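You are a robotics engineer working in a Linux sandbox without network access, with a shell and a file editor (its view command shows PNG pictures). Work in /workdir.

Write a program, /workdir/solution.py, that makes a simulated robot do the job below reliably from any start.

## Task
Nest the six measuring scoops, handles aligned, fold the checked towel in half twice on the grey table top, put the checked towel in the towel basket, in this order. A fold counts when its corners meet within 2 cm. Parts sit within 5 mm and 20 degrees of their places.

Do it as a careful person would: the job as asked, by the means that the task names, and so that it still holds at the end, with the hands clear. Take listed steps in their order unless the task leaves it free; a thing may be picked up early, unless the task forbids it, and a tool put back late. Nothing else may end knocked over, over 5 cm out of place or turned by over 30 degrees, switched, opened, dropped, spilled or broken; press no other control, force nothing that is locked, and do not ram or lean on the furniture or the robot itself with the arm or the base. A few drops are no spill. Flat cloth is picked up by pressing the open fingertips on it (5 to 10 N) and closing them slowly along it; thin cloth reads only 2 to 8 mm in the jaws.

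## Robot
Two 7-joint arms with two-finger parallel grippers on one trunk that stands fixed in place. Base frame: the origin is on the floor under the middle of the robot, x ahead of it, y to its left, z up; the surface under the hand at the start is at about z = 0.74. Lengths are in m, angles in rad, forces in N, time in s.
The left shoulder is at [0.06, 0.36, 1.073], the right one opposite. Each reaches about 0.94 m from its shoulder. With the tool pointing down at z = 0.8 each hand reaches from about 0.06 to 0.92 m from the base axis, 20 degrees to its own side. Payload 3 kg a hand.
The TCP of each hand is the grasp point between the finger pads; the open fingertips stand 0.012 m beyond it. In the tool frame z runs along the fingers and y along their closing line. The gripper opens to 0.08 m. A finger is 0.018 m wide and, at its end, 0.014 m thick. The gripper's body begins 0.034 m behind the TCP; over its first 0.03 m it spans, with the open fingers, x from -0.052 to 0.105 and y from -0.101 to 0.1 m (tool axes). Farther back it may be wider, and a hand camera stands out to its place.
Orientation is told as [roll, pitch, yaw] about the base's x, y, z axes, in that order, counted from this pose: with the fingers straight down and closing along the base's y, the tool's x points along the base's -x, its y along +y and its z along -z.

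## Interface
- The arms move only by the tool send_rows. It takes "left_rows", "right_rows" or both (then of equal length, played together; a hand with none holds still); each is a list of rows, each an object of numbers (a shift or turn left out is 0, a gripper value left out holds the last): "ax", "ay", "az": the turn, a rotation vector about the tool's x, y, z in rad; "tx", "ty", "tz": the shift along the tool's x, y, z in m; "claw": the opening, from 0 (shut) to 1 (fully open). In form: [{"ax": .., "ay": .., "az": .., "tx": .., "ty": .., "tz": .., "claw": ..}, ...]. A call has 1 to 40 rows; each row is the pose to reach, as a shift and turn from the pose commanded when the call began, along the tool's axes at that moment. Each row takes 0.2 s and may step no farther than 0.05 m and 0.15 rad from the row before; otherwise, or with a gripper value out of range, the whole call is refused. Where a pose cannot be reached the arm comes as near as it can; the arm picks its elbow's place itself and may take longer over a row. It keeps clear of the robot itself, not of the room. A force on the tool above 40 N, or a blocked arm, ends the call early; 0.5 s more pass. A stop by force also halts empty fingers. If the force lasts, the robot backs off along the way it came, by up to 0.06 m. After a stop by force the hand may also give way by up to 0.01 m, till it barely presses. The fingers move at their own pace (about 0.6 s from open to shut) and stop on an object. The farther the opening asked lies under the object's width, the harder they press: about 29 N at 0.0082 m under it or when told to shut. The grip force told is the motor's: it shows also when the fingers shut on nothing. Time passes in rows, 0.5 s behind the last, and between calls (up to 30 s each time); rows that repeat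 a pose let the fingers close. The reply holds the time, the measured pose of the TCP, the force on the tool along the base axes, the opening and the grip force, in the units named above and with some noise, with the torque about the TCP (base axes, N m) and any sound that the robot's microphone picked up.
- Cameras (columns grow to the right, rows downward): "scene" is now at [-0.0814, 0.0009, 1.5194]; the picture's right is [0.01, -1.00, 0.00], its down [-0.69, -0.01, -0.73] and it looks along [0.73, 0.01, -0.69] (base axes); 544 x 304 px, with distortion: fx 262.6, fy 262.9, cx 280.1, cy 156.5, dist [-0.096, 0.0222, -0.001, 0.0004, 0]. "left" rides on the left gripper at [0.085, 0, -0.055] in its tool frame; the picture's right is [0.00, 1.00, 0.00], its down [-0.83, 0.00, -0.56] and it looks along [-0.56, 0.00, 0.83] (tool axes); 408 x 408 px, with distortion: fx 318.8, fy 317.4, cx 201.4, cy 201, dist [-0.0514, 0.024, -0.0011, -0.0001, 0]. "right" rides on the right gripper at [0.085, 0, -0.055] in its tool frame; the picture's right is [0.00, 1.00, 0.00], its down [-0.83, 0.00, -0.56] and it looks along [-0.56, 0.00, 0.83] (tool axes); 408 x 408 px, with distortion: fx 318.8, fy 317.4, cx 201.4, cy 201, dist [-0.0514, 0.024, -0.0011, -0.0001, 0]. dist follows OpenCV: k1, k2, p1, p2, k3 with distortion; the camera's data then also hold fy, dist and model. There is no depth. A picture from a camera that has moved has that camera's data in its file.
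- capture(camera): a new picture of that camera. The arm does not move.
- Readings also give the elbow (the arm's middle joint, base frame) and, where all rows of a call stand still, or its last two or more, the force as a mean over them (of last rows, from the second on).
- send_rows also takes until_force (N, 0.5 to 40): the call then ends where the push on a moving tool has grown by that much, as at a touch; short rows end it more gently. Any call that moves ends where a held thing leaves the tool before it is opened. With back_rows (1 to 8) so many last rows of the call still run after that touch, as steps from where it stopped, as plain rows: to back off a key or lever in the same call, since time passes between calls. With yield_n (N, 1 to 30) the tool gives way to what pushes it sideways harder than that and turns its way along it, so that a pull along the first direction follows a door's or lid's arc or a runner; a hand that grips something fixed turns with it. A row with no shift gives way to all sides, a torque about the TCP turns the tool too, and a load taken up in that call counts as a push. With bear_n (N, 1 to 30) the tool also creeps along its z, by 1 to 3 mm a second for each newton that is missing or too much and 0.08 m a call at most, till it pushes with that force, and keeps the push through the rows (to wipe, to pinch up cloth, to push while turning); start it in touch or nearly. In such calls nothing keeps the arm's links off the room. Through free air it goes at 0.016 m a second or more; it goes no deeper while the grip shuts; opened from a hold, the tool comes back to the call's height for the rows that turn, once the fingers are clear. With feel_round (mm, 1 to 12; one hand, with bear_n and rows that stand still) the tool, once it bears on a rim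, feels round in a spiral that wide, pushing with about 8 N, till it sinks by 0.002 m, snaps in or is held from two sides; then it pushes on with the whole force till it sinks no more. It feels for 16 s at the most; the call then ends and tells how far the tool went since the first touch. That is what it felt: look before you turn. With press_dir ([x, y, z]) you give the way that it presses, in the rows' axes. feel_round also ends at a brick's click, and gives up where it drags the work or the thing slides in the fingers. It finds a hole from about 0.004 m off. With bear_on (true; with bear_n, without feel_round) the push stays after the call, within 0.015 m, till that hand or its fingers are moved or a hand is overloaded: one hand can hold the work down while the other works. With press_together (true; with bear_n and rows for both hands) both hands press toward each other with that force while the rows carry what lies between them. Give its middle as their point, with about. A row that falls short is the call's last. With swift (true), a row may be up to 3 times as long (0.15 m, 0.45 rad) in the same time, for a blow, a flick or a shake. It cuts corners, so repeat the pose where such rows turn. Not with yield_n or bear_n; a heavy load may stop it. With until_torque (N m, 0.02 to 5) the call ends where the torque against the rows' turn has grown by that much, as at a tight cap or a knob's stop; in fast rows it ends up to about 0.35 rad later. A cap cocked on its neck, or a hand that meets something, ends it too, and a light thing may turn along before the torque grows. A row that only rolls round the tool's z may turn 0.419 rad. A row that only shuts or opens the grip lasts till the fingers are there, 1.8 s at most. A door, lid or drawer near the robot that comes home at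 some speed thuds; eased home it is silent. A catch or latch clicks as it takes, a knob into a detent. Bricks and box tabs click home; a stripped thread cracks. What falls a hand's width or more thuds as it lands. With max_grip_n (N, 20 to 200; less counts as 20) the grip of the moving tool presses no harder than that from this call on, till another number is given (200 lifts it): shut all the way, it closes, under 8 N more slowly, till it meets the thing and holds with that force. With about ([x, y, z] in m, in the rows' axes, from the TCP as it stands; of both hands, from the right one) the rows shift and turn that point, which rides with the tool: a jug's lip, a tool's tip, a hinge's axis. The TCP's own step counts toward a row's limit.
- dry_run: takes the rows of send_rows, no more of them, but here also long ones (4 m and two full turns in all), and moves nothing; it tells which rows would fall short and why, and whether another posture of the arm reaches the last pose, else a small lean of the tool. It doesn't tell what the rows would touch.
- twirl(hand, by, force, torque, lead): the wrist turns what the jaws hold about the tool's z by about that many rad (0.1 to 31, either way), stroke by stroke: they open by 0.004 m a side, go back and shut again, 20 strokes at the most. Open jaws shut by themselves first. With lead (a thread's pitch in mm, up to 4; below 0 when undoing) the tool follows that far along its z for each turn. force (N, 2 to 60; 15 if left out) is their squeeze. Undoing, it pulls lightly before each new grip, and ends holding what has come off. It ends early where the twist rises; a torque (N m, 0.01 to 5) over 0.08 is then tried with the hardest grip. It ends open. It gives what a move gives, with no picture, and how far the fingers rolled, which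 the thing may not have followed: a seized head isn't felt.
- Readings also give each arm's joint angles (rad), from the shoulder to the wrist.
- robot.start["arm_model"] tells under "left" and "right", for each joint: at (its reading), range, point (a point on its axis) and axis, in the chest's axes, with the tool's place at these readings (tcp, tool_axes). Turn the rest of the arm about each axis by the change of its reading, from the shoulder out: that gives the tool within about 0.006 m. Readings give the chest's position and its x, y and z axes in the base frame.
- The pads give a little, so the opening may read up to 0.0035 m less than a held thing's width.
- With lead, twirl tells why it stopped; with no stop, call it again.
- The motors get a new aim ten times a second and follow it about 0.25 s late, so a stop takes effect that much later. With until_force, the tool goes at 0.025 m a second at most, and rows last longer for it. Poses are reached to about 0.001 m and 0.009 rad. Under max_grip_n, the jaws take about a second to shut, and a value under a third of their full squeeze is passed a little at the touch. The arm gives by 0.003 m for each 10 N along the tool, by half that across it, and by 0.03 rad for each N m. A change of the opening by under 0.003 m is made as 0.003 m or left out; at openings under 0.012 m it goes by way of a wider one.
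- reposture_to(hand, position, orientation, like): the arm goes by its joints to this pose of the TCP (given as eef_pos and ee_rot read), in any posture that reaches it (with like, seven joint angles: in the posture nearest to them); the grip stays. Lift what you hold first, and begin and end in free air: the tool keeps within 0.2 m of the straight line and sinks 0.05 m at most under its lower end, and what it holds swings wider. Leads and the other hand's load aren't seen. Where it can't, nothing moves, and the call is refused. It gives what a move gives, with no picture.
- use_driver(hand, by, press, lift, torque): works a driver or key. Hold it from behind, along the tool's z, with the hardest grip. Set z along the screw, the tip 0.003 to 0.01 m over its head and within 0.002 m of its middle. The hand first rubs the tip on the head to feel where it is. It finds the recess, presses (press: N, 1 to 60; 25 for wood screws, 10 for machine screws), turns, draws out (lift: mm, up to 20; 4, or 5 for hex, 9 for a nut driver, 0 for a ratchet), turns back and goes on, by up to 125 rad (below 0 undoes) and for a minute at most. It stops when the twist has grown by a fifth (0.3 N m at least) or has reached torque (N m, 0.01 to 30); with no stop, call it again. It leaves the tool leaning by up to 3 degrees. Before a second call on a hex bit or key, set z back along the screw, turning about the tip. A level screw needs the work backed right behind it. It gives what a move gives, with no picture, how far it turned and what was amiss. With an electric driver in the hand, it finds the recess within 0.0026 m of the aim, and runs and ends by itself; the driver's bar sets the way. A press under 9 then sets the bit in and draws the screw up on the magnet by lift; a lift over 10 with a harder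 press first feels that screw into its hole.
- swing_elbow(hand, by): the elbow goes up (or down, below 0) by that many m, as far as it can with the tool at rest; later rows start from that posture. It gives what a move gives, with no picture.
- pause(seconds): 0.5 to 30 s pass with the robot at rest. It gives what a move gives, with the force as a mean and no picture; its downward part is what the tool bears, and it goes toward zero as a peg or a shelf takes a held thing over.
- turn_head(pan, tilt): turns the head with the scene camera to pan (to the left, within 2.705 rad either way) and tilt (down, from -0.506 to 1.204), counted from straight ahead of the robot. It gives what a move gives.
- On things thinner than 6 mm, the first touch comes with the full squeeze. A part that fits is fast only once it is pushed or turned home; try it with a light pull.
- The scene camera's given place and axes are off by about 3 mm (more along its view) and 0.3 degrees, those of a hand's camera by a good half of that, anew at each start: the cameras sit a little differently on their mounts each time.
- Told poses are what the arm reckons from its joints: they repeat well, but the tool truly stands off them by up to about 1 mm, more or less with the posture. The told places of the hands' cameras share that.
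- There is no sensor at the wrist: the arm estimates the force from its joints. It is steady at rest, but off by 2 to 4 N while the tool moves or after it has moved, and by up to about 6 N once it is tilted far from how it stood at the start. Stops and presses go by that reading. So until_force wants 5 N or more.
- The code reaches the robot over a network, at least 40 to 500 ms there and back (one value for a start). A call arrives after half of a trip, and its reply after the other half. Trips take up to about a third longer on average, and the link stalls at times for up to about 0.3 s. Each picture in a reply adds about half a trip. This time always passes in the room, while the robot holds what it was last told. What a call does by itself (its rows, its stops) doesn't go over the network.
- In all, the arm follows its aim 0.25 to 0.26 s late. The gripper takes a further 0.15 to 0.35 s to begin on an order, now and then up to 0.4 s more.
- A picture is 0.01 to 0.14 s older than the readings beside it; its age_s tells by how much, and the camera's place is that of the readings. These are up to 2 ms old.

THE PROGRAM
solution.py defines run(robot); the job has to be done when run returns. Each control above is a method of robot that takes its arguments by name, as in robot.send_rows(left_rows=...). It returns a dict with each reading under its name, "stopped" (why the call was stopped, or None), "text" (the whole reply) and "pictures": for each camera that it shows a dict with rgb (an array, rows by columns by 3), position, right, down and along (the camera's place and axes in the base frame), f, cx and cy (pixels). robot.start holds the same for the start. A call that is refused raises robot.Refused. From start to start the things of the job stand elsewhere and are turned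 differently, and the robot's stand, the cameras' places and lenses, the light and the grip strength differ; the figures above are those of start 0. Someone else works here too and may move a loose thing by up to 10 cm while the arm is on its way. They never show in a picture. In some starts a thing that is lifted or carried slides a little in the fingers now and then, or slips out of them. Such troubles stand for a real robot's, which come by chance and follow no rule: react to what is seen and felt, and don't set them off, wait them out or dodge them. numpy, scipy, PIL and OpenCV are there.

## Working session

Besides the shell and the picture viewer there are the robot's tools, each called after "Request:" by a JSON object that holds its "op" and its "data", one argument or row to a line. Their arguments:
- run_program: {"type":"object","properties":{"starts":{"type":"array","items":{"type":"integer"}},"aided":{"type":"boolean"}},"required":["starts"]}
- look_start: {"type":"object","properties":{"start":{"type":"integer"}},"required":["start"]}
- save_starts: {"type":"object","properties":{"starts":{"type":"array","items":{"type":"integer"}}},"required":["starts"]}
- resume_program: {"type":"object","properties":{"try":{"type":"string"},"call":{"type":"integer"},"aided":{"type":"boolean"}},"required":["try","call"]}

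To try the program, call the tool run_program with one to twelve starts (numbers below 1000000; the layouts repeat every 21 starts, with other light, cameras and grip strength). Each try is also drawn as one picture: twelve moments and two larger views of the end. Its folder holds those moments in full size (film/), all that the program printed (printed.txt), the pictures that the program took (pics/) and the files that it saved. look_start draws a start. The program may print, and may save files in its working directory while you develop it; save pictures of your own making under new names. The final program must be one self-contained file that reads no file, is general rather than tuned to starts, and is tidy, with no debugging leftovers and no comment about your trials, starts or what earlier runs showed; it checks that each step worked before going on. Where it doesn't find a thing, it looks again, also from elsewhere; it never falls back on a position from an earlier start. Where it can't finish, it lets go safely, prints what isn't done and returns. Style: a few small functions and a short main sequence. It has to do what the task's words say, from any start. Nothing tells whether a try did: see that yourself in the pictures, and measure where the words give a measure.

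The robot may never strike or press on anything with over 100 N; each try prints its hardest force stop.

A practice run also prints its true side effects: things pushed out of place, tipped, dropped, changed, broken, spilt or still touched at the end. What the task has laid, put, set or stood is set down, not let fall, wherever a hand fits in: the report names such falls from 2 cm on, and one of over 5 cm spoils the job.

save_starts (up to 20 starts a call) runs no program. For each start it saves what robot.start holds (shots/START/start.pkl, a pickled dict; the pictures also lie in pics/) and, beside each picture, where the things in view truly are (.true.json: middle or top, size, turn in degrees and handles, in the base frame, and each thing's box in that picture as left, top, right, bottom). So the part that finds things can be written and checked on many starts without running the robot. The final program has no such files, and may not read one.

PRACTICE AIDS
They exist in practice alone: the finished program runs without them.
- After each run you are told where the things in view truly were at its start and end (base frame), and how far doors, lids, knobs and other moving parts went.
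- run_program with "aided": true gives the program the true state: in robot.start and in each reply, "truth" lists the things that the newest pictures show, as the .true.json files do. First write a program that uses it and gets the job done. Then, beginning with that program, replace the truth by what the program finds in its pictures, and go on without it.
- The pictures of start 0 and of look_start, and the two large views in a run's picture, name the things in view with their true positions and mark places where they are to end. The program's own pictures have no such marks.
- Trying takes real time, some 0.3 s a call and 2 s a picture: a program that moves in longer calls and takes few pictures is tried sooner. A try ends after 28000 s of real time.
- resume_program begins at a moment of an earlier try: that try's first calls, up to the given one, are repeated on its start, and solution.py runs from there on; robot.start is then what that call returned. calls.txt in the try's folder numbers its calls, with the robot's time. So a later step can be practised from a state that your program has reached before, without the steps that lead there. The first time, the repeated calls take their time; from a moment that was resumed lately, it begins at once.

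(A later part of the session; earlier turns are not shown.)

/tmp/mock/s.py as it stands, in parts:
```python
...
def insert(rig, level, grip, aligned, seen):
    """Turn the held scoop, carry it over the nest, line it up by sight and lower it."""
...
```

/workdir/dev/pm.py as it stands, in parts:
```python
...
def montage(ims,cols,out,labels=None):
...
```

Request:
{"op": "run_program", "data": {
  "starts": [117,231,246,210,263,235,250,294,282,260,290,273]
}}

```text
start 117: the program ran to its end; ended at 451 s after 229 calls; force stops 0; side effects: none; picture: runs/060_start117/film.png
truly, at the start (base frame, m): orange measuring scoop middle [0.735, 0.231, 0.769], turned 90.0 degrees; yellow measuring scoop middle [0.835, 0.227, 0.769], turned 90.0 degrees; purple measuring scoop middle [0.785, 0.308, 0.769], turned -90.0 degrees; red measuring scoop middle [0.677, 0.312, 0.769], turned -90.0 degrees; blue measuring scoop middle [0.589, 0.323, 0.768], turned -90.0 degrees; checked towel middle [0.718, -0.133, 0.741], its own corners [[0.541, 0.075, 0.741], [0.572, -0.347, 0.741], [0.888, -0.334, 0.741], [0.857, 0.088, 0.742]], 100% lying open; grey table top top [0.78, -0.11, 0.74], turned -90.0 degrees; towel basket top [0.723, -0.49, 0.744], turned -90.0 degrees; teal measuring scoop middle [0.625, 0.236, 0.769], turned 90.0 degrees; door lever middle [0.389, 0.572, 1.021], turned to -0.0 degrees (shut 0.0, open 40.0); draining tray middle [0.723, 0.265, 0.747], turned -90.0 degrees
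truly, at the end (base frame, m): orange measuring scoop middle [0.625, 0.237, 0.773], turned 88.0 degrees; yellow measuring scoop middle [0.625, 0.239, 0.777], turned 89.0 degrees; purple measuring scoop middle [0.626, 0.238, 0.781], turned 90.0 degrees; red measuring scoop middle [0.625, 0.241, 0.784], turned 90.0 degrees; blue measuring scoop middle [0.624, 0.241, 0.788], turned 90.0 degrees; checked towel middle [0.721, -0.493, 0.748], its own corners [[0.618, -0.423, 0.746], [0.626, -0.424, 0.748], [0.623, -0.417, 0.75], [0.623, -0.419, 0.745]], 27% lying open; grey table top top [0.78, -0.11, 0.74], turned -90.0 degrees; towel basket top [0.723, -0.49, 0.744], turned -90.0 degrees; teal measuring scoop middle [0.625, 0.236, 0.769], turned 90.0 degrees; draining tray middle [0.723, 0.265, 0.747], turned -90.0 degrees; door lever middle [0.389, 0.572, 1.021], turned to -0.0 degrees (shut 0.0, open 40.0); towel basket middle [0.723, -0.49, 0.76], turned -90.0 degrees
truly, parts that move: door lever turns from 0 (shut) to 40 (open) degrees: -0 at the start, -0 to -0 on the way, -0 at the end
Trying to nest the purple scoop: it is not in the jaws.

start 231: the program ran to its end; ended at 458 s after 205 calls; force stops 0; side effects: none; picture: runs/060_start231/film.png
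truly, at the start (base frame, m): orange measuring scoop middle [0.735, 0.281, 0.769], turned 90.0 degrees; yellow measuring scoop middle [0.835, 0.276, 0.769], turned 90.0 degrees; purple measuring scoop middle [0.785, 0.358, 0.769], turned -90.0 degrees; red measuring scoop middle [0.677, 0.362, 0.769], turned -90.0 degrees; blue measuring scoop middle [0.589, 0.373, 0.768], turned -90.0 degrees; checked towel middle [0.725, -0.074, 0.741], its own corners [[0.55, 0.135, 0.741], [0.577, -0.287, 0.741], [0.893, -0.277, 0.741], [0.866, 0.145, 0.742]], 100% lying open; grey table top top [0.78, -0.06, 0.74], turned -90.0 degrees; towel basket top [0.723, -0.44, 0.744], turned -90.0 degrees; teal measuring scoop middle [0.625, 0.285, 0.769], turned 90.0 degrees; draining tray middle [0.723, 0.315, 0.747], turned -90.0 degrees; door lever middle [0.389, 0.622, 1.021], turned to -0.0 degrees (shut 0.0, open 40.0); towel basket middle [0.723, -0.44, 0.76], turned -90.0 degrees
truly, at the end (base frame, m): orange measuring scoop middle [0.625, 0.289, 0.773], turned 88.0 degrees; yellow measuring scoop middle [0.626, 0.288, 0.777], turned 89.0 degrees; purple measuring scoop middle [0.626, 0.288, 0.781], turned 90.0 degrees; red measuring scoop middle [0.625, 0.291, 0.784], turned 91.0 degrees; blue measuring scoop middle [0.625, 0.291, 0.788], turned 91.0 degrees; checked towel middle [0.722, -0.437, 0.748], its own corners [[0.617, -0.367, 0.746], [0.628, -0.367, 0.749], [0.625, -0.361, 0.75], [0.623, -0.36, 0.745]], 27% lying open; grey table top top [0.78, -0.06, 0.74], turned -90.0 degrees; towel basket top [0.723, -0.44, 0.744], turned -90.0 degrees; teal measuring scoop middle [0.625, 0.285, 0.769], turned 90.0 degrees; draining tray middle [0.723, 0.315, 0.747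], turned -90.0 degrees; door lever middle [0.389, 0.622, 1.021], turned to -0.0 degrees (shut 0.0, open 40.0); towel basket middle [0.723, -0.44, 0.76], turned -90.0 degrees
truly, parts that move: door lever turns from 0 (shut) to 40 (open) degrees: -0 at the start, -0 to -0 on the way, -0 at the end

start 246: the program ran to its end; ended at 395 s after 205 calls; force stops 0; side effects: none; picture: runs/060_start246/film.png
truly, at the start (base frame, m): orange measuring scoop middle [0.735, 0.281, 0.769], turned 90.0 degrees; yellow measuring scoop middle [0.835, 0.277, 0.769], turned 90.0 degrees; purple measuring scoop middle [0.785, 0.358, 0.769], turned -90.0 degrees; red measuring scoop middle [0.677, 0.362, 0.769], turned -90.0 degrees; blue measuring scoop middle [0.589, 0.373, 0.768], turned -90.0 degrees; checked towel middle [0.733, -0.043, 0.741], its own corners [[0.551, 0.16, 0.741], [0.592, -0.261, 0.741], [0.908, -0.24, 0.741], [0.867, 0.181, 0.742]], 100% lying open; grey table top top [0.78, -0.06, 0.74], turned -90.0 degrees; towel basket top [0.723, -0.44, 0.744], turned -90.0 degrees; teal measuring scoop middle [0.625, 0.286, 0.769], turned 90.0 degrees; door lever middle [0.389, 0.622, 1.021], turned to -0.0 degrees (shut 0.0, open 40.0); draining tray middle [0.723, 0.315, 0.747], turned -90.0 degrees
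truly, at the end (base frame, m): orange measuring scoop middle [0.627, 0.287, 0.773], turned 88.0 degrees; yellow measuring scoop middle [0.625, 0.289, 0.777], turned 88.0 degrees; purple measuring scoop middle [0.625, 0.288, 0.781], turned 91.0 degrees; blue measuring scoop middle [0.624, 0.291, 0.788], turned 91.0 degrees; checked towel middle [0.725, -0.434, 0.748], its own corners [[0.624, -0.36, 0.747], [0.629, -0.364, 0.748], [0.624, -0.362, 0.75], [0.63, -0.358, 0.746]], 26% lying open; grey table top top [0.78, -0.06, 0.74], turned -90.0 degrees; towel basket top [0.723, -0.44, 0.744], turned -90.0 degrees; teal measuring scoop middle [0.625, 0.286, 0.769], turned 90.0 degrees; draining tray middle [0.723, 0.315, 0.747], turned -90.0 degrees; door lever middle [0.389, 0.622, 1.021], turned to -0.0 degrees (shut 0.0, open 40.0); towel basket middle [0.723, -0.44, 0.76], turned -90.0 degrees
truly, parts that move: door lever turns from 0 (shut) to 40 (open) degrees: -0 at the start, -0 to -0 on the way, -0 at the end

start 210: the program ran to its end; ended at 445 s after 205 calls; force stops 0; side effects: none; picture: runs/060_start210/film.png
truly, at the start (base frame, m): orange measuring scoop middle [0.735, 0.281, 0.769], turned 90.0 degrees; yellow measuring scoop middle [0.835, 0.276, 0.769], turned 90.0 degrees; purple measuring scoop middle [0.785, 0.358, 0.769], turned -90.0 degrees; red measuring scoop middle [0.677, 0.362, 0.769], turned -90.0 degrees; blue measuring scoop middle [0.589, 0.373, 0.768], turned -90.0 degrees; checked towel middle [0.725, -0.074, 0.741], its own corners [[0.55, 0.135, 0.741], [0.577, -0.287, 0.741], [0.893, -0.277, 0.741], [0.866, 0.145, 0.742]], 100% lying open; grey table top top [0.78, -0.06, 0.74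], turned -90.0 degrees; towel basket top [0.723, -0.44, 0.744], turned -90.0 degrees; teal measuring scoop middle [0.625, 0.285, 0.769], turned 90.0 degrees; door lever middle [0.389, 0.622, 1.021], turned to -0.0 degrees (shut 0.0, open 40.0); draining tray middle [0.723, 0.315, 0.747], turned -90.0 degrees
truly, at the end (base frame, m): orange measuring scoop middle [0.626, 0.288, 0.773], turned 90.0 degrees; yellow measuring scoop middle [0.625, 0.287, 0.777], turned 91.0 degrees; purple measuring scoop middle [0.625, 0.29, 0.781], turned 91.0 degrees; red measuring scoop middle [0.625, 0.291, 0.784], turned 90.0 degrees; blue measuring scoop middle [0.624, 0.293, 0.788], turned 91.0 degrees; checked towel middle [0.722, -0.437, 0.748], its own corners [[0.62, -0.365, 0.746], [0.625, -0.372, 0.748], [0.622, -0.366, 0.75], [0.623, -0.364, 0.745]], 28% lying open; grey table top top [0.78, -0.06, 0.74], turned -90.0 degrees; towel basket top [0.723, -0.44, 0.744], turned -90.0 degrees; teal measuring scoop middle [0.625, 0.285, 0.769], turned 90.0 degrees; draining tray middle [0.723, 0.315, 0.747], turned -90.0 degrees; door lever middle [0.389, 0.622, 1.021], turned to -0.0 degrees (shut 0.0, open 40.0); towel basket middle [0.723, -0.44, 0.76], turned -90.0 degrees
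truly, parts that move: door lever turns from 0 (shut) to 40 (open) degrees: -0 at the start, -0 to -0 on the way, -0 at the end

start 263: the program ran to its end; ended at 462 s after 207 calls; force stops 0; side effects: none; picture: runs/060_start263/film.png
truly, at the start (base frame, m): orange measuring scoop middle [0.735, 0.231, 0.769], turned 90.0 degrees; yellow measuring scoop middle [0.835, 0.226, 0.769], turned 90.0 degrees; purple measuring scoop middle [0.785, 0.308, 0.769], turned -90.0 degrees; red measuring scoop middle [0.677, 0.312, 0.769], turned -90.0 degrees; blue measuring scoop middle [0.589, 0.323, 0.768], turned -90.0 degrees; checked towel middle [0.709, -0.113, 0.741], its own corners [[0.544, 0.104, 0.741], [0.551, -0.319, 0.741], [0.868, -0.324, 0.741], [0.86, 0.099, 0.742]], 100% lying open; grey table top top [0.78, -0.11, 0.74], turned -90.0 degrees; towel basket top [0.723, -0.49, 0.744], turned -90.0 degrees; door lever middle [0.389, 0.572, 1.021], turned to -0.0 degrees (shut 0.0, open 40.0); teal measuring scoop middle [0.625, 0.235, 0.769], turned 90.0 degrees; draining tray middle [0.723, 0.265, 0.747], turned -90.0 degrees
truly, at the end (base frame, m): orange measuring scoop middle [0.624, 0.236, 0.773], turned 92.0 degrees; yellow measuring scoop middle [0.624, 0.238, 0.777], turned 89.0 degrees; purple measuring scoop middle [0.624, 0.241, 0.781], turned 93.0 degrees; red measuring scoop middle [0.625, 0.242, 0.784], turned 90.0 degrees; blue measuring scoop middle [0.625, 0.242, 0.788], turned 91.0 degrees; checked towel middle [0.721, -0.486, 0.749], its own corners [[0.613, -0.421, 0.746], [0.623, -0.423, 0.748], [0.618, -0.421, 0.75], [0.618, -0.416, 0.746]], 27% lying open; grey table top top [0.78, -0.11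, 0.74], turned -90.0 degrees; towel basket top [0.723, -0.49, 0.744], turned -90.0 degrees; teal measuring scoop middle [0.625, 0.235, 0.769], turned 90.0 degrees; draining tray middle [0.723, 0.265, 0.747], turned -90.0 degrees; door lever middle [0.389, 0.572, 1.021], turned to -0.0 degrees (shut 0.0, open 40.0); towel basket middle [0.723, -0.49, 0.76], turned -90.0 degrees
truly, parts that move: door lever turns from 0 (shut) to 40 (open) degrees: -0 at the start, -0 to -0 on the way, -0 at the end

start 235: the program ran to its end; ended at 395 s after 207 calls; force stops 0; side effects: none; picture: runs/060_start235/film.png
truly, at the start (base frame, m): orange measuring scoop middle [0.735, 0.231, 0.769], turned 90.0 degrees; yellow measuring scoop middle [0.835, 0.226, 0.769], turned 90.0 degrees; purple measuring scoop middle [0.785, 0.308, 0.769], turned -90.0 degrees; red measuring scoop middle [0.677, 0.312, 0.769], turned -90.0 degrees; blue measuring scoop middle [0.589, 0.323, 0.768], turned -90.0 degrees; checked towel middle [0.704, -0.132, 0.741], its own corners [[0.529, 0.077, 0.741], [0.556, -0.345, 0.741], [0.872, -0.335, 0.741], [0.845, 0.087, 0.742]], 100% lying open; grey table top top [0.78, -0.11, 0.74], turned -90.0 degrees; towel basket top [0.723, -0.49, 0.744], turned -90.0 degrees; teal measuring scoop middle [0.625, 0.235, 0.769], turned 90.0 degrees; door lever middle [0.389, 0.572, 1.021], turned to -0.0 degrees (shut 0.0, open 40.0); draining tray middle [0.723, 0.265, 0.747], turned -90.0 degrees
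truly, at the end (base frame, m): orange measuring scoop middle [0.625, 0.237, 0.773], turned 90.0 degrees; yellow measuring scoop middle [0.625, 0.238, 0.777], turned 89.0 degrees; purple measuring scoop middle [0.626, 0.237, 0.781], turned 91.0 degrees; red measuring scoop middle [0.624, 0.241, 0.784], turned 90.0 degrees; blue measuring scoop middle [0.625, 0.241, 0.788], turned 90.0 degrees; checked towel middle [0.726, -0.488, 0.748], its own corners [[0.62, -0.418, 0.747], [0.634, -0.417, 0.749], [0.629, -0.414, 0.75], [0.628, -0.412, 0.745]], 27% lying open; grey table top top [0.78, -0.11, 0.74], turned -90.0 degrees; towel basket top [0.723, -0.49, 0.744], turned -90.0 degrees; teal measuring scoop middle [0.625, 0.235, 0.769], turned 90.0 degrees; draining tray middle [0.723, 0.265, 0.747], turned -90.0 degrees; door lever middle [0.389, 0.572, 1.021], turned to -0.0 degrees (shut 0.0, open 40.0); towel basket middle [0.723, -0.49, 0.76], turned -90.0 degrees
truly, parts that move: door lever turns from 0 (shut) to 40 (open) degrees: -0 at the start, -0 to -0 on the way, -0 at the end

start 250: the program ran to its end; ended at 452 s after 226 calls; force stops 0; side effects: none; picture: runs/060_start250/film.png
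truly, at the start (base frame, m): orange measuring scoop middle [0.735, 0.281, 0.769], turned 90.0 degrees; yellow measuring scoop middle [0.835, 0.276, 0.769], turned 90.0 degrees; purple measuring scoop middle [0.785, 0.358, 0.769], turned -90.0 degrees; red measuring scoop middle [0.677, 0.362, 0.769], turned -90.0 degrees; blue measuring scoop middle [0.589, 0.373, 0.768], turned -90.0 degrees; checked towel middle [0.765, -0.077, 0.741], its own corners [[0.599, 0.139, 0.741], [0.609, -0.284, 0.741], [0.925, -0.287, 0.741], [0.915, 0.136, 0.742]], 100% lying open; grey table top top [0.78, -0.06, 0.74], turned -90.0 degrees; towel basket top [0.723, -0.44, 0.744], turned -90.0 degrees; teal measuring scoop middle [0.625, 0.285, 0.769], turned 90.0 degrees; draining tray middle [0.723, 0.315, 0.747], turned -90.0 degrees; door lever middle [0.389, 0.622, 1.021], turned to -0.0 degrees (shut 0.0, open 40.0); towel basket middle [0.723, -0.44, 0.76], turned -90.0 degrees
truly, at the end (base frame, m): orange measuring scoop middle [0.625, 0.286, 0.773], turned 91.0 degrees; yellow measuring scoop middle [0.625, 0.287, 0.777], turned 89.0 degrees; purple measuring scoop middle [0.626, 0.288, 0.781], turned 91.0 degrees; red measuring scoop middle [0.624, 0.291, 0.784], turned 93.0 degrees; blue measuring scoop middle [0.625, 0.29, 0.788], turned 91.0 degrees; checked towel middle [0.725, -0.436, 0.749], its own corners [[0.624, -0.362, 0.747], [0.628, -0.372, 0.748], [0.625, -0.366, 0.75], [0.624, -0.362, 0.745]], 26% lying open; grey table top top [0.78, -0.06, 0.74], turned -90.0 degrees; towel basket top [0.723, -0.44, 0.744], turned -90.0 degrees; teal measuring scoop middle [0.625, 0.285, 0.769], turned 90.0 degrees; draining tray middle [0.723, 0.315, 0.747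], turned -90.0 degrees; door lever middle [0.389, 0.622, 1.021], turned to -0.0 degrees (shut 0.0, open 40.0); towel basket middle [0.723, -0.44, 0.76], turned -90.0 degrees
truly, parts that move: door lever turns from 0 (shut) to 40 (open) degrees: -0 at the start, -0 to -0 on the way, -0 at the end
Trying to nest the yellow scoop: the fingers met something.

start 294: the program ran to its end; ended at 395 s after 205 calls; force stops 0; side effects: none; picture: runs/060_start294/film.png
truly, at the start (base frame, m): orange measuring scoop middle [0.735, 0.281, 0.769], turned 90.0 degrees; yellow measuring scoop middle [0.835, 0.276, 0.769], turned 90.0 degrees; purple measuring scoop middle [0.785, 0.358, 0.769], turned -90.0 degrees; red measuring scoop middle [0.677, 0.362, 0.769], turned -90.0 degrees; blue measuring scoop middle [0.589, 0.373, 0.768], turned -90.0 degrees; checked towel middle [0.725, -0.074, 0.741], its own corners [[0.55, 0.135, 0.741], [0.577, -0.287, 0.741], [0.893, -0.277, 0.741], [0.866, 0.145, 0.742]], 100% lying open; grey table top top [0.78, -0.06, 0.74], turned -90.0 degrees; towel basket top [0.723, -0.44, 0.744], turned -90.0 degrees; door lever middle [0.389, 0.622, 1.021], turned to -0.0 degrees (shut 0.0, open 40.0); teal measuring scoop middle [0.625, 0.285, 0.769], turned 90.0 degrees; draining tray middle [0.723, 0.315, 0.747], turned -90.0 degrees; towel basket middle [0.723, -0.44, 0.76], turned -90.0 degrees
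truly, at the end (base frame, m): orange measuring scoop middle [0.626, 0.287, 0.773], turned 90.0 degrees; yellow measuring scoop middle [0.626, 0.288, 0.777], turned 89.0 degrees; purple measuring scoop middle [0.626, 0.288, 0.781], turned 91.0 degrees; blue measuring scoop middle [0.624, 0.292, 0.788], turned 91.0 degrees; checked towel middle [0.73, -0.441, 0.749], its own corners [[0.625, -0.37, 0.746], [0.637, -0.369, 0.748], [0.63, -0.366, 0.749], [0.633, -0.365, 0.745]], 27% lying open; grey table top top [0.78, -0.06, 0.74], turned -90.0 degrees; towel basket top [0.723, -0.44, 0.744], turned -90.0 degrees; teal measuring scoop middle [0.625, 0.285, 0.769], turned 90.0 degrees; draining tray middle [0.723, 0.315, 0.747], turned -90.0 degrees; door lever middle [0.389, 0.622, 1.021], turned to -0.0 degrees (shut 0.0, open 40.0); towel basket middle [0.723, -0.44, 0.76], turned -90.0 degrees
truly, parts that move: door lever turns from 0 (shut) to 40 (open) degrees: -0 at the start, -0 to -0 on the way, -0 at the end

start 282: the program ran to its end; ended at 396 s after 207 calls; force stops 0; side effects: none; picture: runs/060_start282/film.png
truly, at the start (base frame, m): orange measuring scoop middle [0.735, 0.331, 0.769], turned 90.0 degrees; yellow measuring scoop middle [0.835, 0.327, 0.769], turned 90.0 degrees; purple measuring scoop middle [0.785, 0.408, 0.769], turned -90.0 degrees; red measuring scoop middle [0.677, 0.412, 0.769], turned -90.0 degrees; blue measuring scoop middle [0.589, 0.423, 0.768], turned -90.0 degrees; checked towel middle [0.691, 0.009, 0.741], its own corners [[0.515, 0.217, 0.741], [0.544, -0.205, 0.741], [0.861, -0.193, 0.741], [0.831, 0.229, 0.742]], 100% lying open; grey table top top [0.78, -0.01, 0.74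], turned -90.0 degrees; towel basket top [0.723, -0.39, 0.744], turned -90.0 degrees; door lever middle [0.389, 0.672, 1.021], turned to -0.0 degrees (shut 0.0, open 40.0); teal measuring scoop middle [0.625, 0.336, 0.769], turned 90.0 degrees; draining tray middle [0.723, 0.365, 0.747], turned -90.0 degrees
truly, at the end (base frame, m): orange measuring scoop middle [0.624, 0.337, 0.773], turned 90.0 degrees; yellow measuring scoop middle [0.624, 0.339, 0.777], turned 90.0 degrees; purple measuring scoop middle [0.625, 0.339, 0.781], turned 92.0 degrees; blue measuring scoop middle [0.624, 0.341, 0.788], turned 91.0 degrees; checked towel middle [0.727, -0.385, 0.749], its own corners [[0.621, -0.315, 0.746], [0.632, -0.315, 0.748], [0.627, -0.313, 0.75], [0.629, -0.309, 0.745]], 27% lying open; grey table top top [0.78, -0.01, 0.74], turned -90.0 degrees; towel basket top [0.723, -0.39, 0.744], turned -90.0 degrees; teal measuring scoop middle [0.625, 0.336, 0.769], turned 90.0 degrees; draining tray middle [0.723, 0.365, 0.747], turned -90.0 degrees; door lever middle [0.389, 0.672, 1.021], turned to -0.0 degrees (shut 0.0, open 40.0); towel basket middle [0.723, -0.39, 0.76], turned -90.0 degrees
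truly, parts that move: door lever turns from 0 (shut) to 40 (open) degrees: -0 at the start, -0 to -0 on the way, -0 at the end

start 260: the program ran to its end; ended at 387 s after 207 calls; force stops 0; side effects: none; picture: runs/060_start260/film.png
truly, at the start (base frame, m): orange measuring scoop middle [0.735, 0.381, 0.769], turned 90.0 degrees; yellow measuring scoop middle [0.835, 0.377, 0.769], turned 90.0 degrees; purple measuring scoop middle [0.785, 0.458, 0.769], turned -90.0 degrees; red measuring scoop middle [0.677, 0.462, 0.769], turned -90.0 degrees; blue measuring scoop middle [0.589, 0.473, 0.768], turned -90.0 degrees; checked towel middle [0.767, 0.025, 0.741], its own corners [[0.6, 0.241, 0.741], [0.611, -0.182, 0.741], [0.927, -0.184, 0.741], [0.916, 0.239, 0.742]], 100% lying open; grey table top top [0.78, 0.04, 0.74], turned -90.0 degrees; towel basket top [0.723, -0.34, 0.744], turned -90.0 degrees; teal measuring scoop middle [0.625, 0.386, 0.769], turned 90.0 degrees; door lever middle [0.389, 0.722, 1.021], turned to -0.0 degrees (shut 0.0, open 40.0)
truly, at the end (base frame, m): orange measuring scoop middle [0.626, 0.388, 0.773], turned 89.0 degrees; yellow measuring scoop middle [0.623, 0.388, 0.777], turned 93.0 degrees; purple measuring scoop middle [0.627, 0.39, 0.781], turned 90.0 degrees; red measuring scoop middle [0.624, 0.391, 0.784], turned 92.0 degrees; blue measuring scoop middle [0.625, 0.391, 0.788], turned 91.0 degrees; checked towel middle [0.725, -0.332, 0.749], its own corners [[0.616, -0.267, 0.746], [0.627, -0.268, 0.749], [0.622, -0.266, 0.75], [0.623, -0.261, 0.745]], 27% lying open; grey table top top [0.78, 0.04, 0.74], turned -90.0 degrees; towel basket top [0.723, -0.34, 0.744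], turned -90.0 degrees; teal measuring scoop middle [0.625, 0.386, 0.769], turned 90.0 degrees; draining tray middle [0.723, 0.415, 0.747], turned -90.0 degrees; door lever middle [0.389, 0.722, 1.021], turned to -0.0 degrees (shut 0.0, open 40.0); towel basket middle [0.723, -0.34, 0.76], turned -90.0 degrees
truly, parts that move: door lever turns from 0 (shut) to 40 (open) degrees: -0 at the start, -0 to -0 on the way, -0 at the end

start 290: the program ran to its end; ended at 380 s after 207 calls; force stops 0; side effects: none; picture: runs/060_start290/film.png
truly, at the start (base frame, m): orange measuring scoop middle [0.735, 0.381, 0.769], turned 90.0 degrees; yellow measuring scoop middle [0.835, 0.377, 0.769], turned 90.0 degrees; purple measuring scoop middle [0.785, 0.458, 0.769], turned -90.0 degrees; red measuring scoop middle [0.677, 0.462, 0.769], turned -90.0 degrees; blue measuring scoop middle [0.589, 0.473, 0.768], turned -90.0 degrees; checked towel middle [0.774, 0.058, 0.741], its own corners [[0.601, 0.269, 0.741], [0.624, -0.153, 0.741], [0.94, -0.147, 0.741], [0.917, 0.276, 0.742]], 100% lying open; grey table top top [0.78, 0.04, 0.74], turned -90.0 degrees; towel basket top [0.723, -0.34, 0.744], turned -90.0 degrees; door lever middle [0.389, 0.722, 1.021], turned to -0.0 degrees (shut 0.0, open 40.0); teal measuring scoop middle [0.625, 0.386, 0.769], turned 90.0 degrees; draining tray middle [0.723, 0.415, 0.747], turned -90.0 degrees
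truly, at the end (base frame, m): orange measuring scoop middle [0.625, 0.387, 0.773], turned 89.0 degrees; yellow measuring scoop middle [0.627, 0.39, 0.777], turned 91.0 degrees; purple measuring scoop middle [0.626, 0.39, 0.781], turned 90.0 degrees; red measuring scoop middle [0.624, 0.391, 0.784], turned 94.0 degrees; blue measuring scoop middle [0.625, 0.391, 0.788], turned 91.0 degrees; checked towel middle [0.728, -0.338, 0.749], its own corners [[0.626, -0.261, 0.746], [0.632, -0.266, 0.748], [0.627, -0.265, 0.75], [0.633, -0.264, 0.745]], 26% lying open; grey table top top [0.78, 0.04, 0.74], turned -90.0 degrees; towel basket top [0.723, -0.34, 0.744], turned -90.0 degrees; teal measuring scoop middle [0.625, 0.386, 0.769], turned 90.0 degrees; draining tray middle [0.723, 0.415, 0.747], turned -90.0 degrees; door lever middle [0.389, 0.722, 1.021], turned to -0.0 degrees (shut 0.0, open 40.0); towel basket middle [0.723, -0.34, 0.76], turned -90.0 degrees
truly, parts that move: door lever turns from 0 (shut) to 40 (open) degrees: -0 at the start, -0 to -0 on the way, -0 at the end

start 273: the program ran to its end; ended at 379 s after 205 calls; force stops 0; side effects: none; picture: runs/060_start273/film.png
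truly, at the start (base frame, m): orange measuring scoop middle [0.735, 0.281, 0.769], turned 90.0 degrees; yellow measuring scoop middle [0.835, 0.276, 0.769], turned 90.0 degrees; purple measuring scoop middle [0.785, 0.358, 0.769], turned -90.0 degrees; red measuring scoop middle [0.677, 0.362, 0.769], turned -90.0 degrees; blue measuring scoop middle [0.589, 0.373, 0.768], turned -90.0 degrees; checked towel middle [0.725, -0.074, 0.741], its own corners [[0.55, 0.135, 0.741], [0.577, -0.287, 0.741], [0.893, -0.277, 0.741], [0.866, 0.145, 0.742]], 100% lying open; grey table top top [0.78, -0.06, 0.74], turned -90.0 degrees; towel basket top [0.723, -0.44, 0.744], turned -90.0 degrees; teal measuring scoop middle [0.625, 0.285, 0.769], turned 90.0 degrees; door lever middle [0.389, 0.622, 1.021], turned to -0.0 degrees (shut 0.0, open 40.0); draining tray middle [0.723, 0.315, 0.747], turned -90.0 degrees; towel basket middle [0.723, -0.44, 0.76], turned -90.0 degrees
truly, at the end (base frame, m): orange measuring scoop middle [0.626, 0.287, 0.773], turned 89.0 degrees; yellow measuring scoop middle [0.626, 0.288, 0.777], turned 89.0 degrees; purple measuring scoop middle [0.628, 0.288, 0.781], turned 87.0 degrees; red measuring scoop middle [0.625, 0.292, 0.784], turned 91.0 degrees; blue measuring scoop middle [0.624, 0.291, 0.788], turned 91.0 degrees; checked towel middle [0.729, -0.435, 0.749], its own corners [[0.631, -0.358, 0.747], [0.631, -0.366, 0.748], [0.628, -0.362, 0.75], [0.637, -0.362, 0.745]], 26% lying open; grey table top top [0.78, -0.06, 0.74], turned -90.0 degrees; towel basket top [0.723, -0.44, 0.744], turned -90.0 degrees; teal measuring scoop middle [0.625, 0.285, 0.769], turned 90.0 degrees; draining tray middle [0.723, 0.315, 0.747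], turned -90.0 degrees; door lever middle [0.389, 0.622, 1.021], turned to -0.0 degrees (shut 0.0, open 40.0); towel basket middle [0.723, -0.44, 0.76], turned -90.0 degrees
truly, parts that move: door lever turns from 0 (shut) to 40 (open) degrees: -0 at the start, -0 to -0 on the way, -0 at the end
```

```bash
cd /workdir && ls runs/060_start250 runs/060_start250/pics | head -70 && sed -n 1,75p runs/060_start250/calls.txt | cut -c1-150 && cat dev/pm.py
```

```text
runs/060_start250:
calls.txt
film
film.png
pics
printed.txt
solution.py

runs/060_start250/pics:
000_left.json
000_left.png
000_right.json
000_right.png
000_scene.json
000_scene.png
004_right.json
004_right.png
008_left.json
008_left.png
012_left.json
012_left.png
016_left.json
016_left.png
020_left.json
020_left.png
023_left.json
023_left.png
033_left.json
033_left.png
043_left.json
043_left.png
046_left.json
046_left.png
057_left.json
057_left.png
060_left.json
060_left.png
062_left.json
062_left.png
065_left.json
065_left.png
067_left.json
067_left.png
072_left.json
072_left.png
082_left.json
082_left.png
091_left.json
091_left.png
095_left.json
095_left.png
105_left.json
105_left.png
114_left.json
114_left.png
118_left.json
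118_left.png
127_left.json
127_left.png
136_left.json
136_left.png
139_left.json
139_left.png
149_left.json
149_left.png
158_left.json
158_left.png
162_right.json
162_right.png
164_right.json
1 1.2 s send_rows
2 7.1 s send_rows
3 7.2 s capture
4 9.3 s send_rows
5 10.6 s send_rows
6 11.8 s send_rows
7 12.0 s capture
8 15.9 s send_rows
9 16.8 s swing_elbow
10 17.0 s capture
11 22.9 s send_rows
12 23.9 s swing_elbow
13 24.0 s capture
14 27.5 s send_rows
15 28.5 s swing_elbow
16 28.6 s capture
17 30.3 s send_rows
18 31.2 s swing_elbow
19 31.4 s capture
20 32.9 s send_rows
21 33.9 s send_rows
22 35.8 s send_rows
23 37.8 s send_rows
24 39.5 s send_rows
25 40.9 s send_rows
26 41.9 s swing_elbow
27 42.0 s capture
28 43.3 s send_rows
29 46.0 s send_rows
30 47.0 s send_rows
31 48.3 s send_rows
32 49.3 s send_rows
33 50.4 s send_rows
34 51.3 s swing_elbow
35 51.5 s capture
36 54.0 s send_rows
37 55.0 s swing_elbow
38 55.1 s capture
39 59.8 s send_rows
40 60.9 s send_rows
41 62.6 s send_rows
42 63.9 s send_rows
43 65.1 s send_rows
44 66.2 s send_rows
45 68.3 s send_rows
46 69.3 s swing_elbow
47 69.4 s capture
48 72.5 s send_rows
49 72.6 s capture
50 75.9 s send_rows
51 76.0 s capture
52 79.2 s send_rows
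53 79.3 s capture
54 82.4 s send_rows
55 82.6 s capture
56 84.2 s swing_elbow
57 99.6 s send_rows
58 100.8 s swing_elbow
59 101.0 s capture
60 102.7 s send_rows
61 103.7 s send_rows
62 105.6 s send_rows
63 108.2 s send_rows
64 110.0 s send_rows
65 111.8 s send_rows
66 112.8 s swing_elbow
67 113.0 s capture
68 114.3 s send_rows
69 116.7 s send_rows
70 117.8 s send_rows
71 119.0 s send_rows
72 120.1 s send_rows
73 121.1 s send_rows
74 122.1 s swing_elbow
75 122.2 s capture
"""pm.py out cols scale pkl...  montage of pickled pictures"""
import sys,cv2,numpy as np
sys.path.insert(0,'/workdir/dev')
from cam import *
def montage(ims,cols,out,labels=None):
    h=max(i.shape[0] for i in ims); w=max(i.shape[1] for i in ims)
    rows=(len(ims)+cols-1)//cols
    M=np.zeros((rows*h,cols*w,3),np.uint8)
    for k,i in enumerate(ims):
        if i.ndim==2: i=np.dstack([i]*3)
        i=np.ascontiguousarray(i.astype(np.uint8))
        if labels: cv2.putText(i,labels[k],(3,12),0,0.42,(255,255,255),3); cv2.putText(i,labels[k],(3,12),0,0.42,(0,0,0),1)
        M[k//cols*h:k//cols*h+i.shape[0],k%cols*w:k%cols*w+i.shape[1]]=i
    cv2.imwrite(out,M[:,:,::-1])
if __name__=='__main__':
    s=float(sys.argv[3]); fs=sys.argv[4:]
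    montage([cv2.resize(load(f)[1]['rgb'],None,fx=s,fy=s,interpolation=cv2.INTER_AREA if s<1 else cv2.INTER_CUBIC) for f in fs],int(sys.argv[2]),sys.argv[1],[f.split('start')[-1][:-4] for f in fs])
```

View /workdir/runs/060_start250/film.png

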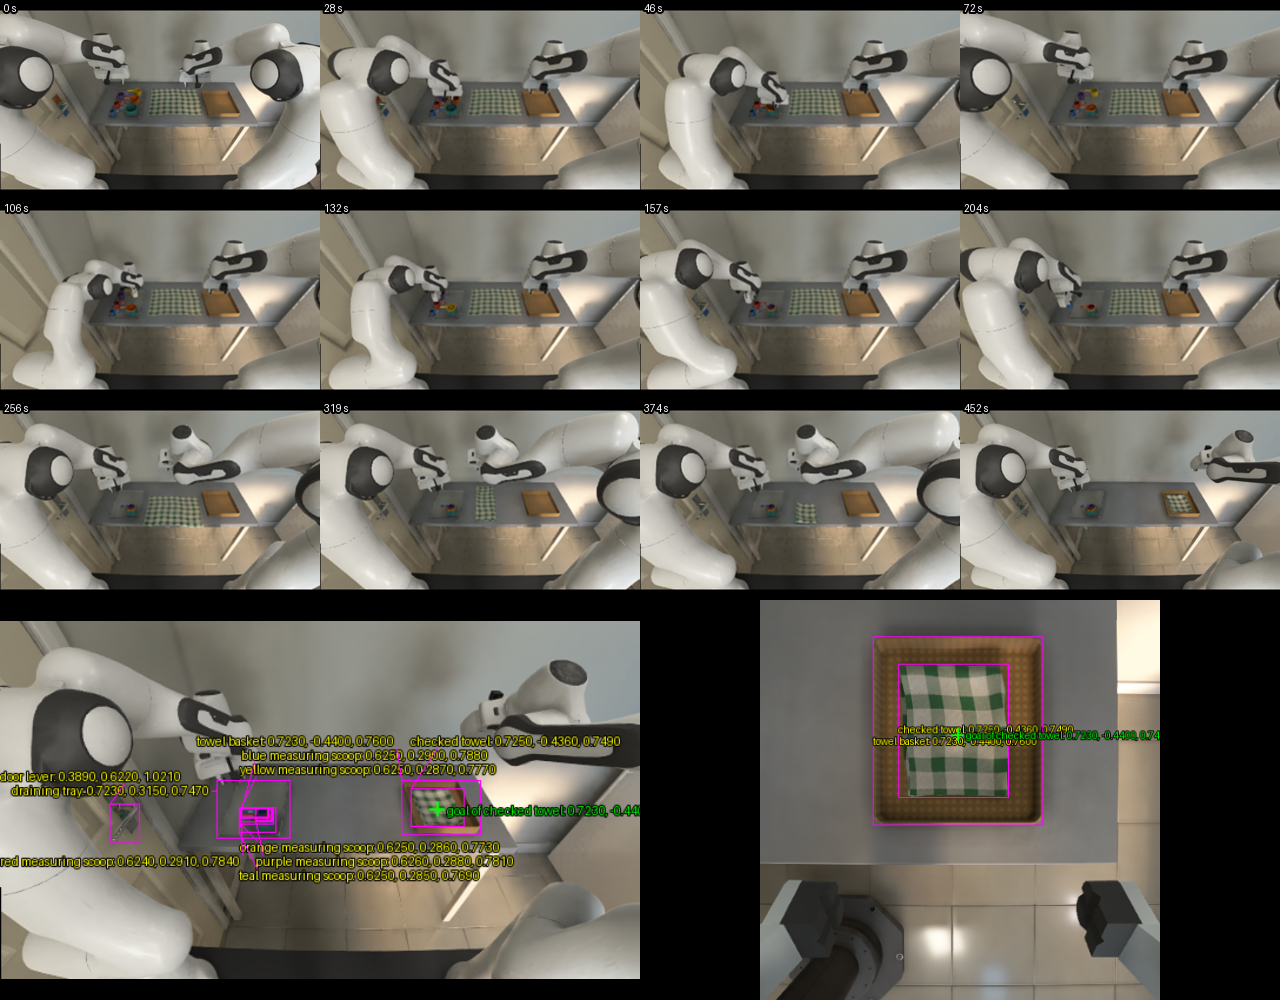

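```bash
cd /workdir && ls runs/060_start117/pics/*left.png | tr '\n' ' ' | sed 's#runs/060_start117/pics/##g'; echo; grep -n capture runs/060_start117/calls.txt | head -24 | tr '\n' ';'; python3 - <<'E'
import sys; sys.path.insert(0,'dev')
from pm import montage
import cv2,glob
fs=[f'runs/060_start250/pics/{n}_left.png' for n in ('043','046','057','060','065','072')]
l=sorted(glob.glob('runs/060_start117/pics/*_left.png'))
fs+=l[10:16]
montage([cv2.resize(cv2.imread(f)[:,:,::-1],(300,300),interpolation=cv2.INTER_AREA) for f in fs],6,'dev/m.png',[f.split('start')[1].replace('/pics','') for f in fs])
E
```

```text
000_left.png 009_left.png 013_left.png 017_left.png 021_left.png 024_left.png 034_left.png 043_left.png 047_left.png 057_left.png 066_left.png 070_left.png 082_left.png 085_left.png 087_left.png 090_left.png 092_left.png 097_left.png 107_left.png 116_left.png 120_left.png 129_left.png 138_left.png 142_left.png 151_left.png 160_left.png 181_left.png 191_left.png 
3:3 7.3 s capture;7:7 12.4 s capture;10:10 17.5 s capture;13:13 24.5 s capture;16:16 29.2 s capture;19:19 32.0 s capture;27:27 42.0 s capture;35:35 51.5 s capture;38:38 55.6 s capture;46:46 66.3 s capture;54:54 76.1 s capture;57:57 82.7 s capture;67:67 95.3 s capture;69:69 99.4 s capture;71:71 102.8 s capture;73:73 106.1 s capture;75:75 109.4 s capture;79:79 126.4 s capture;87:87 141.3 s capture;95:95 151.1 s capture;98:98 158.4 s capture;106:106 173.6 s capture;114:114 183.4 s capture;117:117 190.5 s capture;
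```

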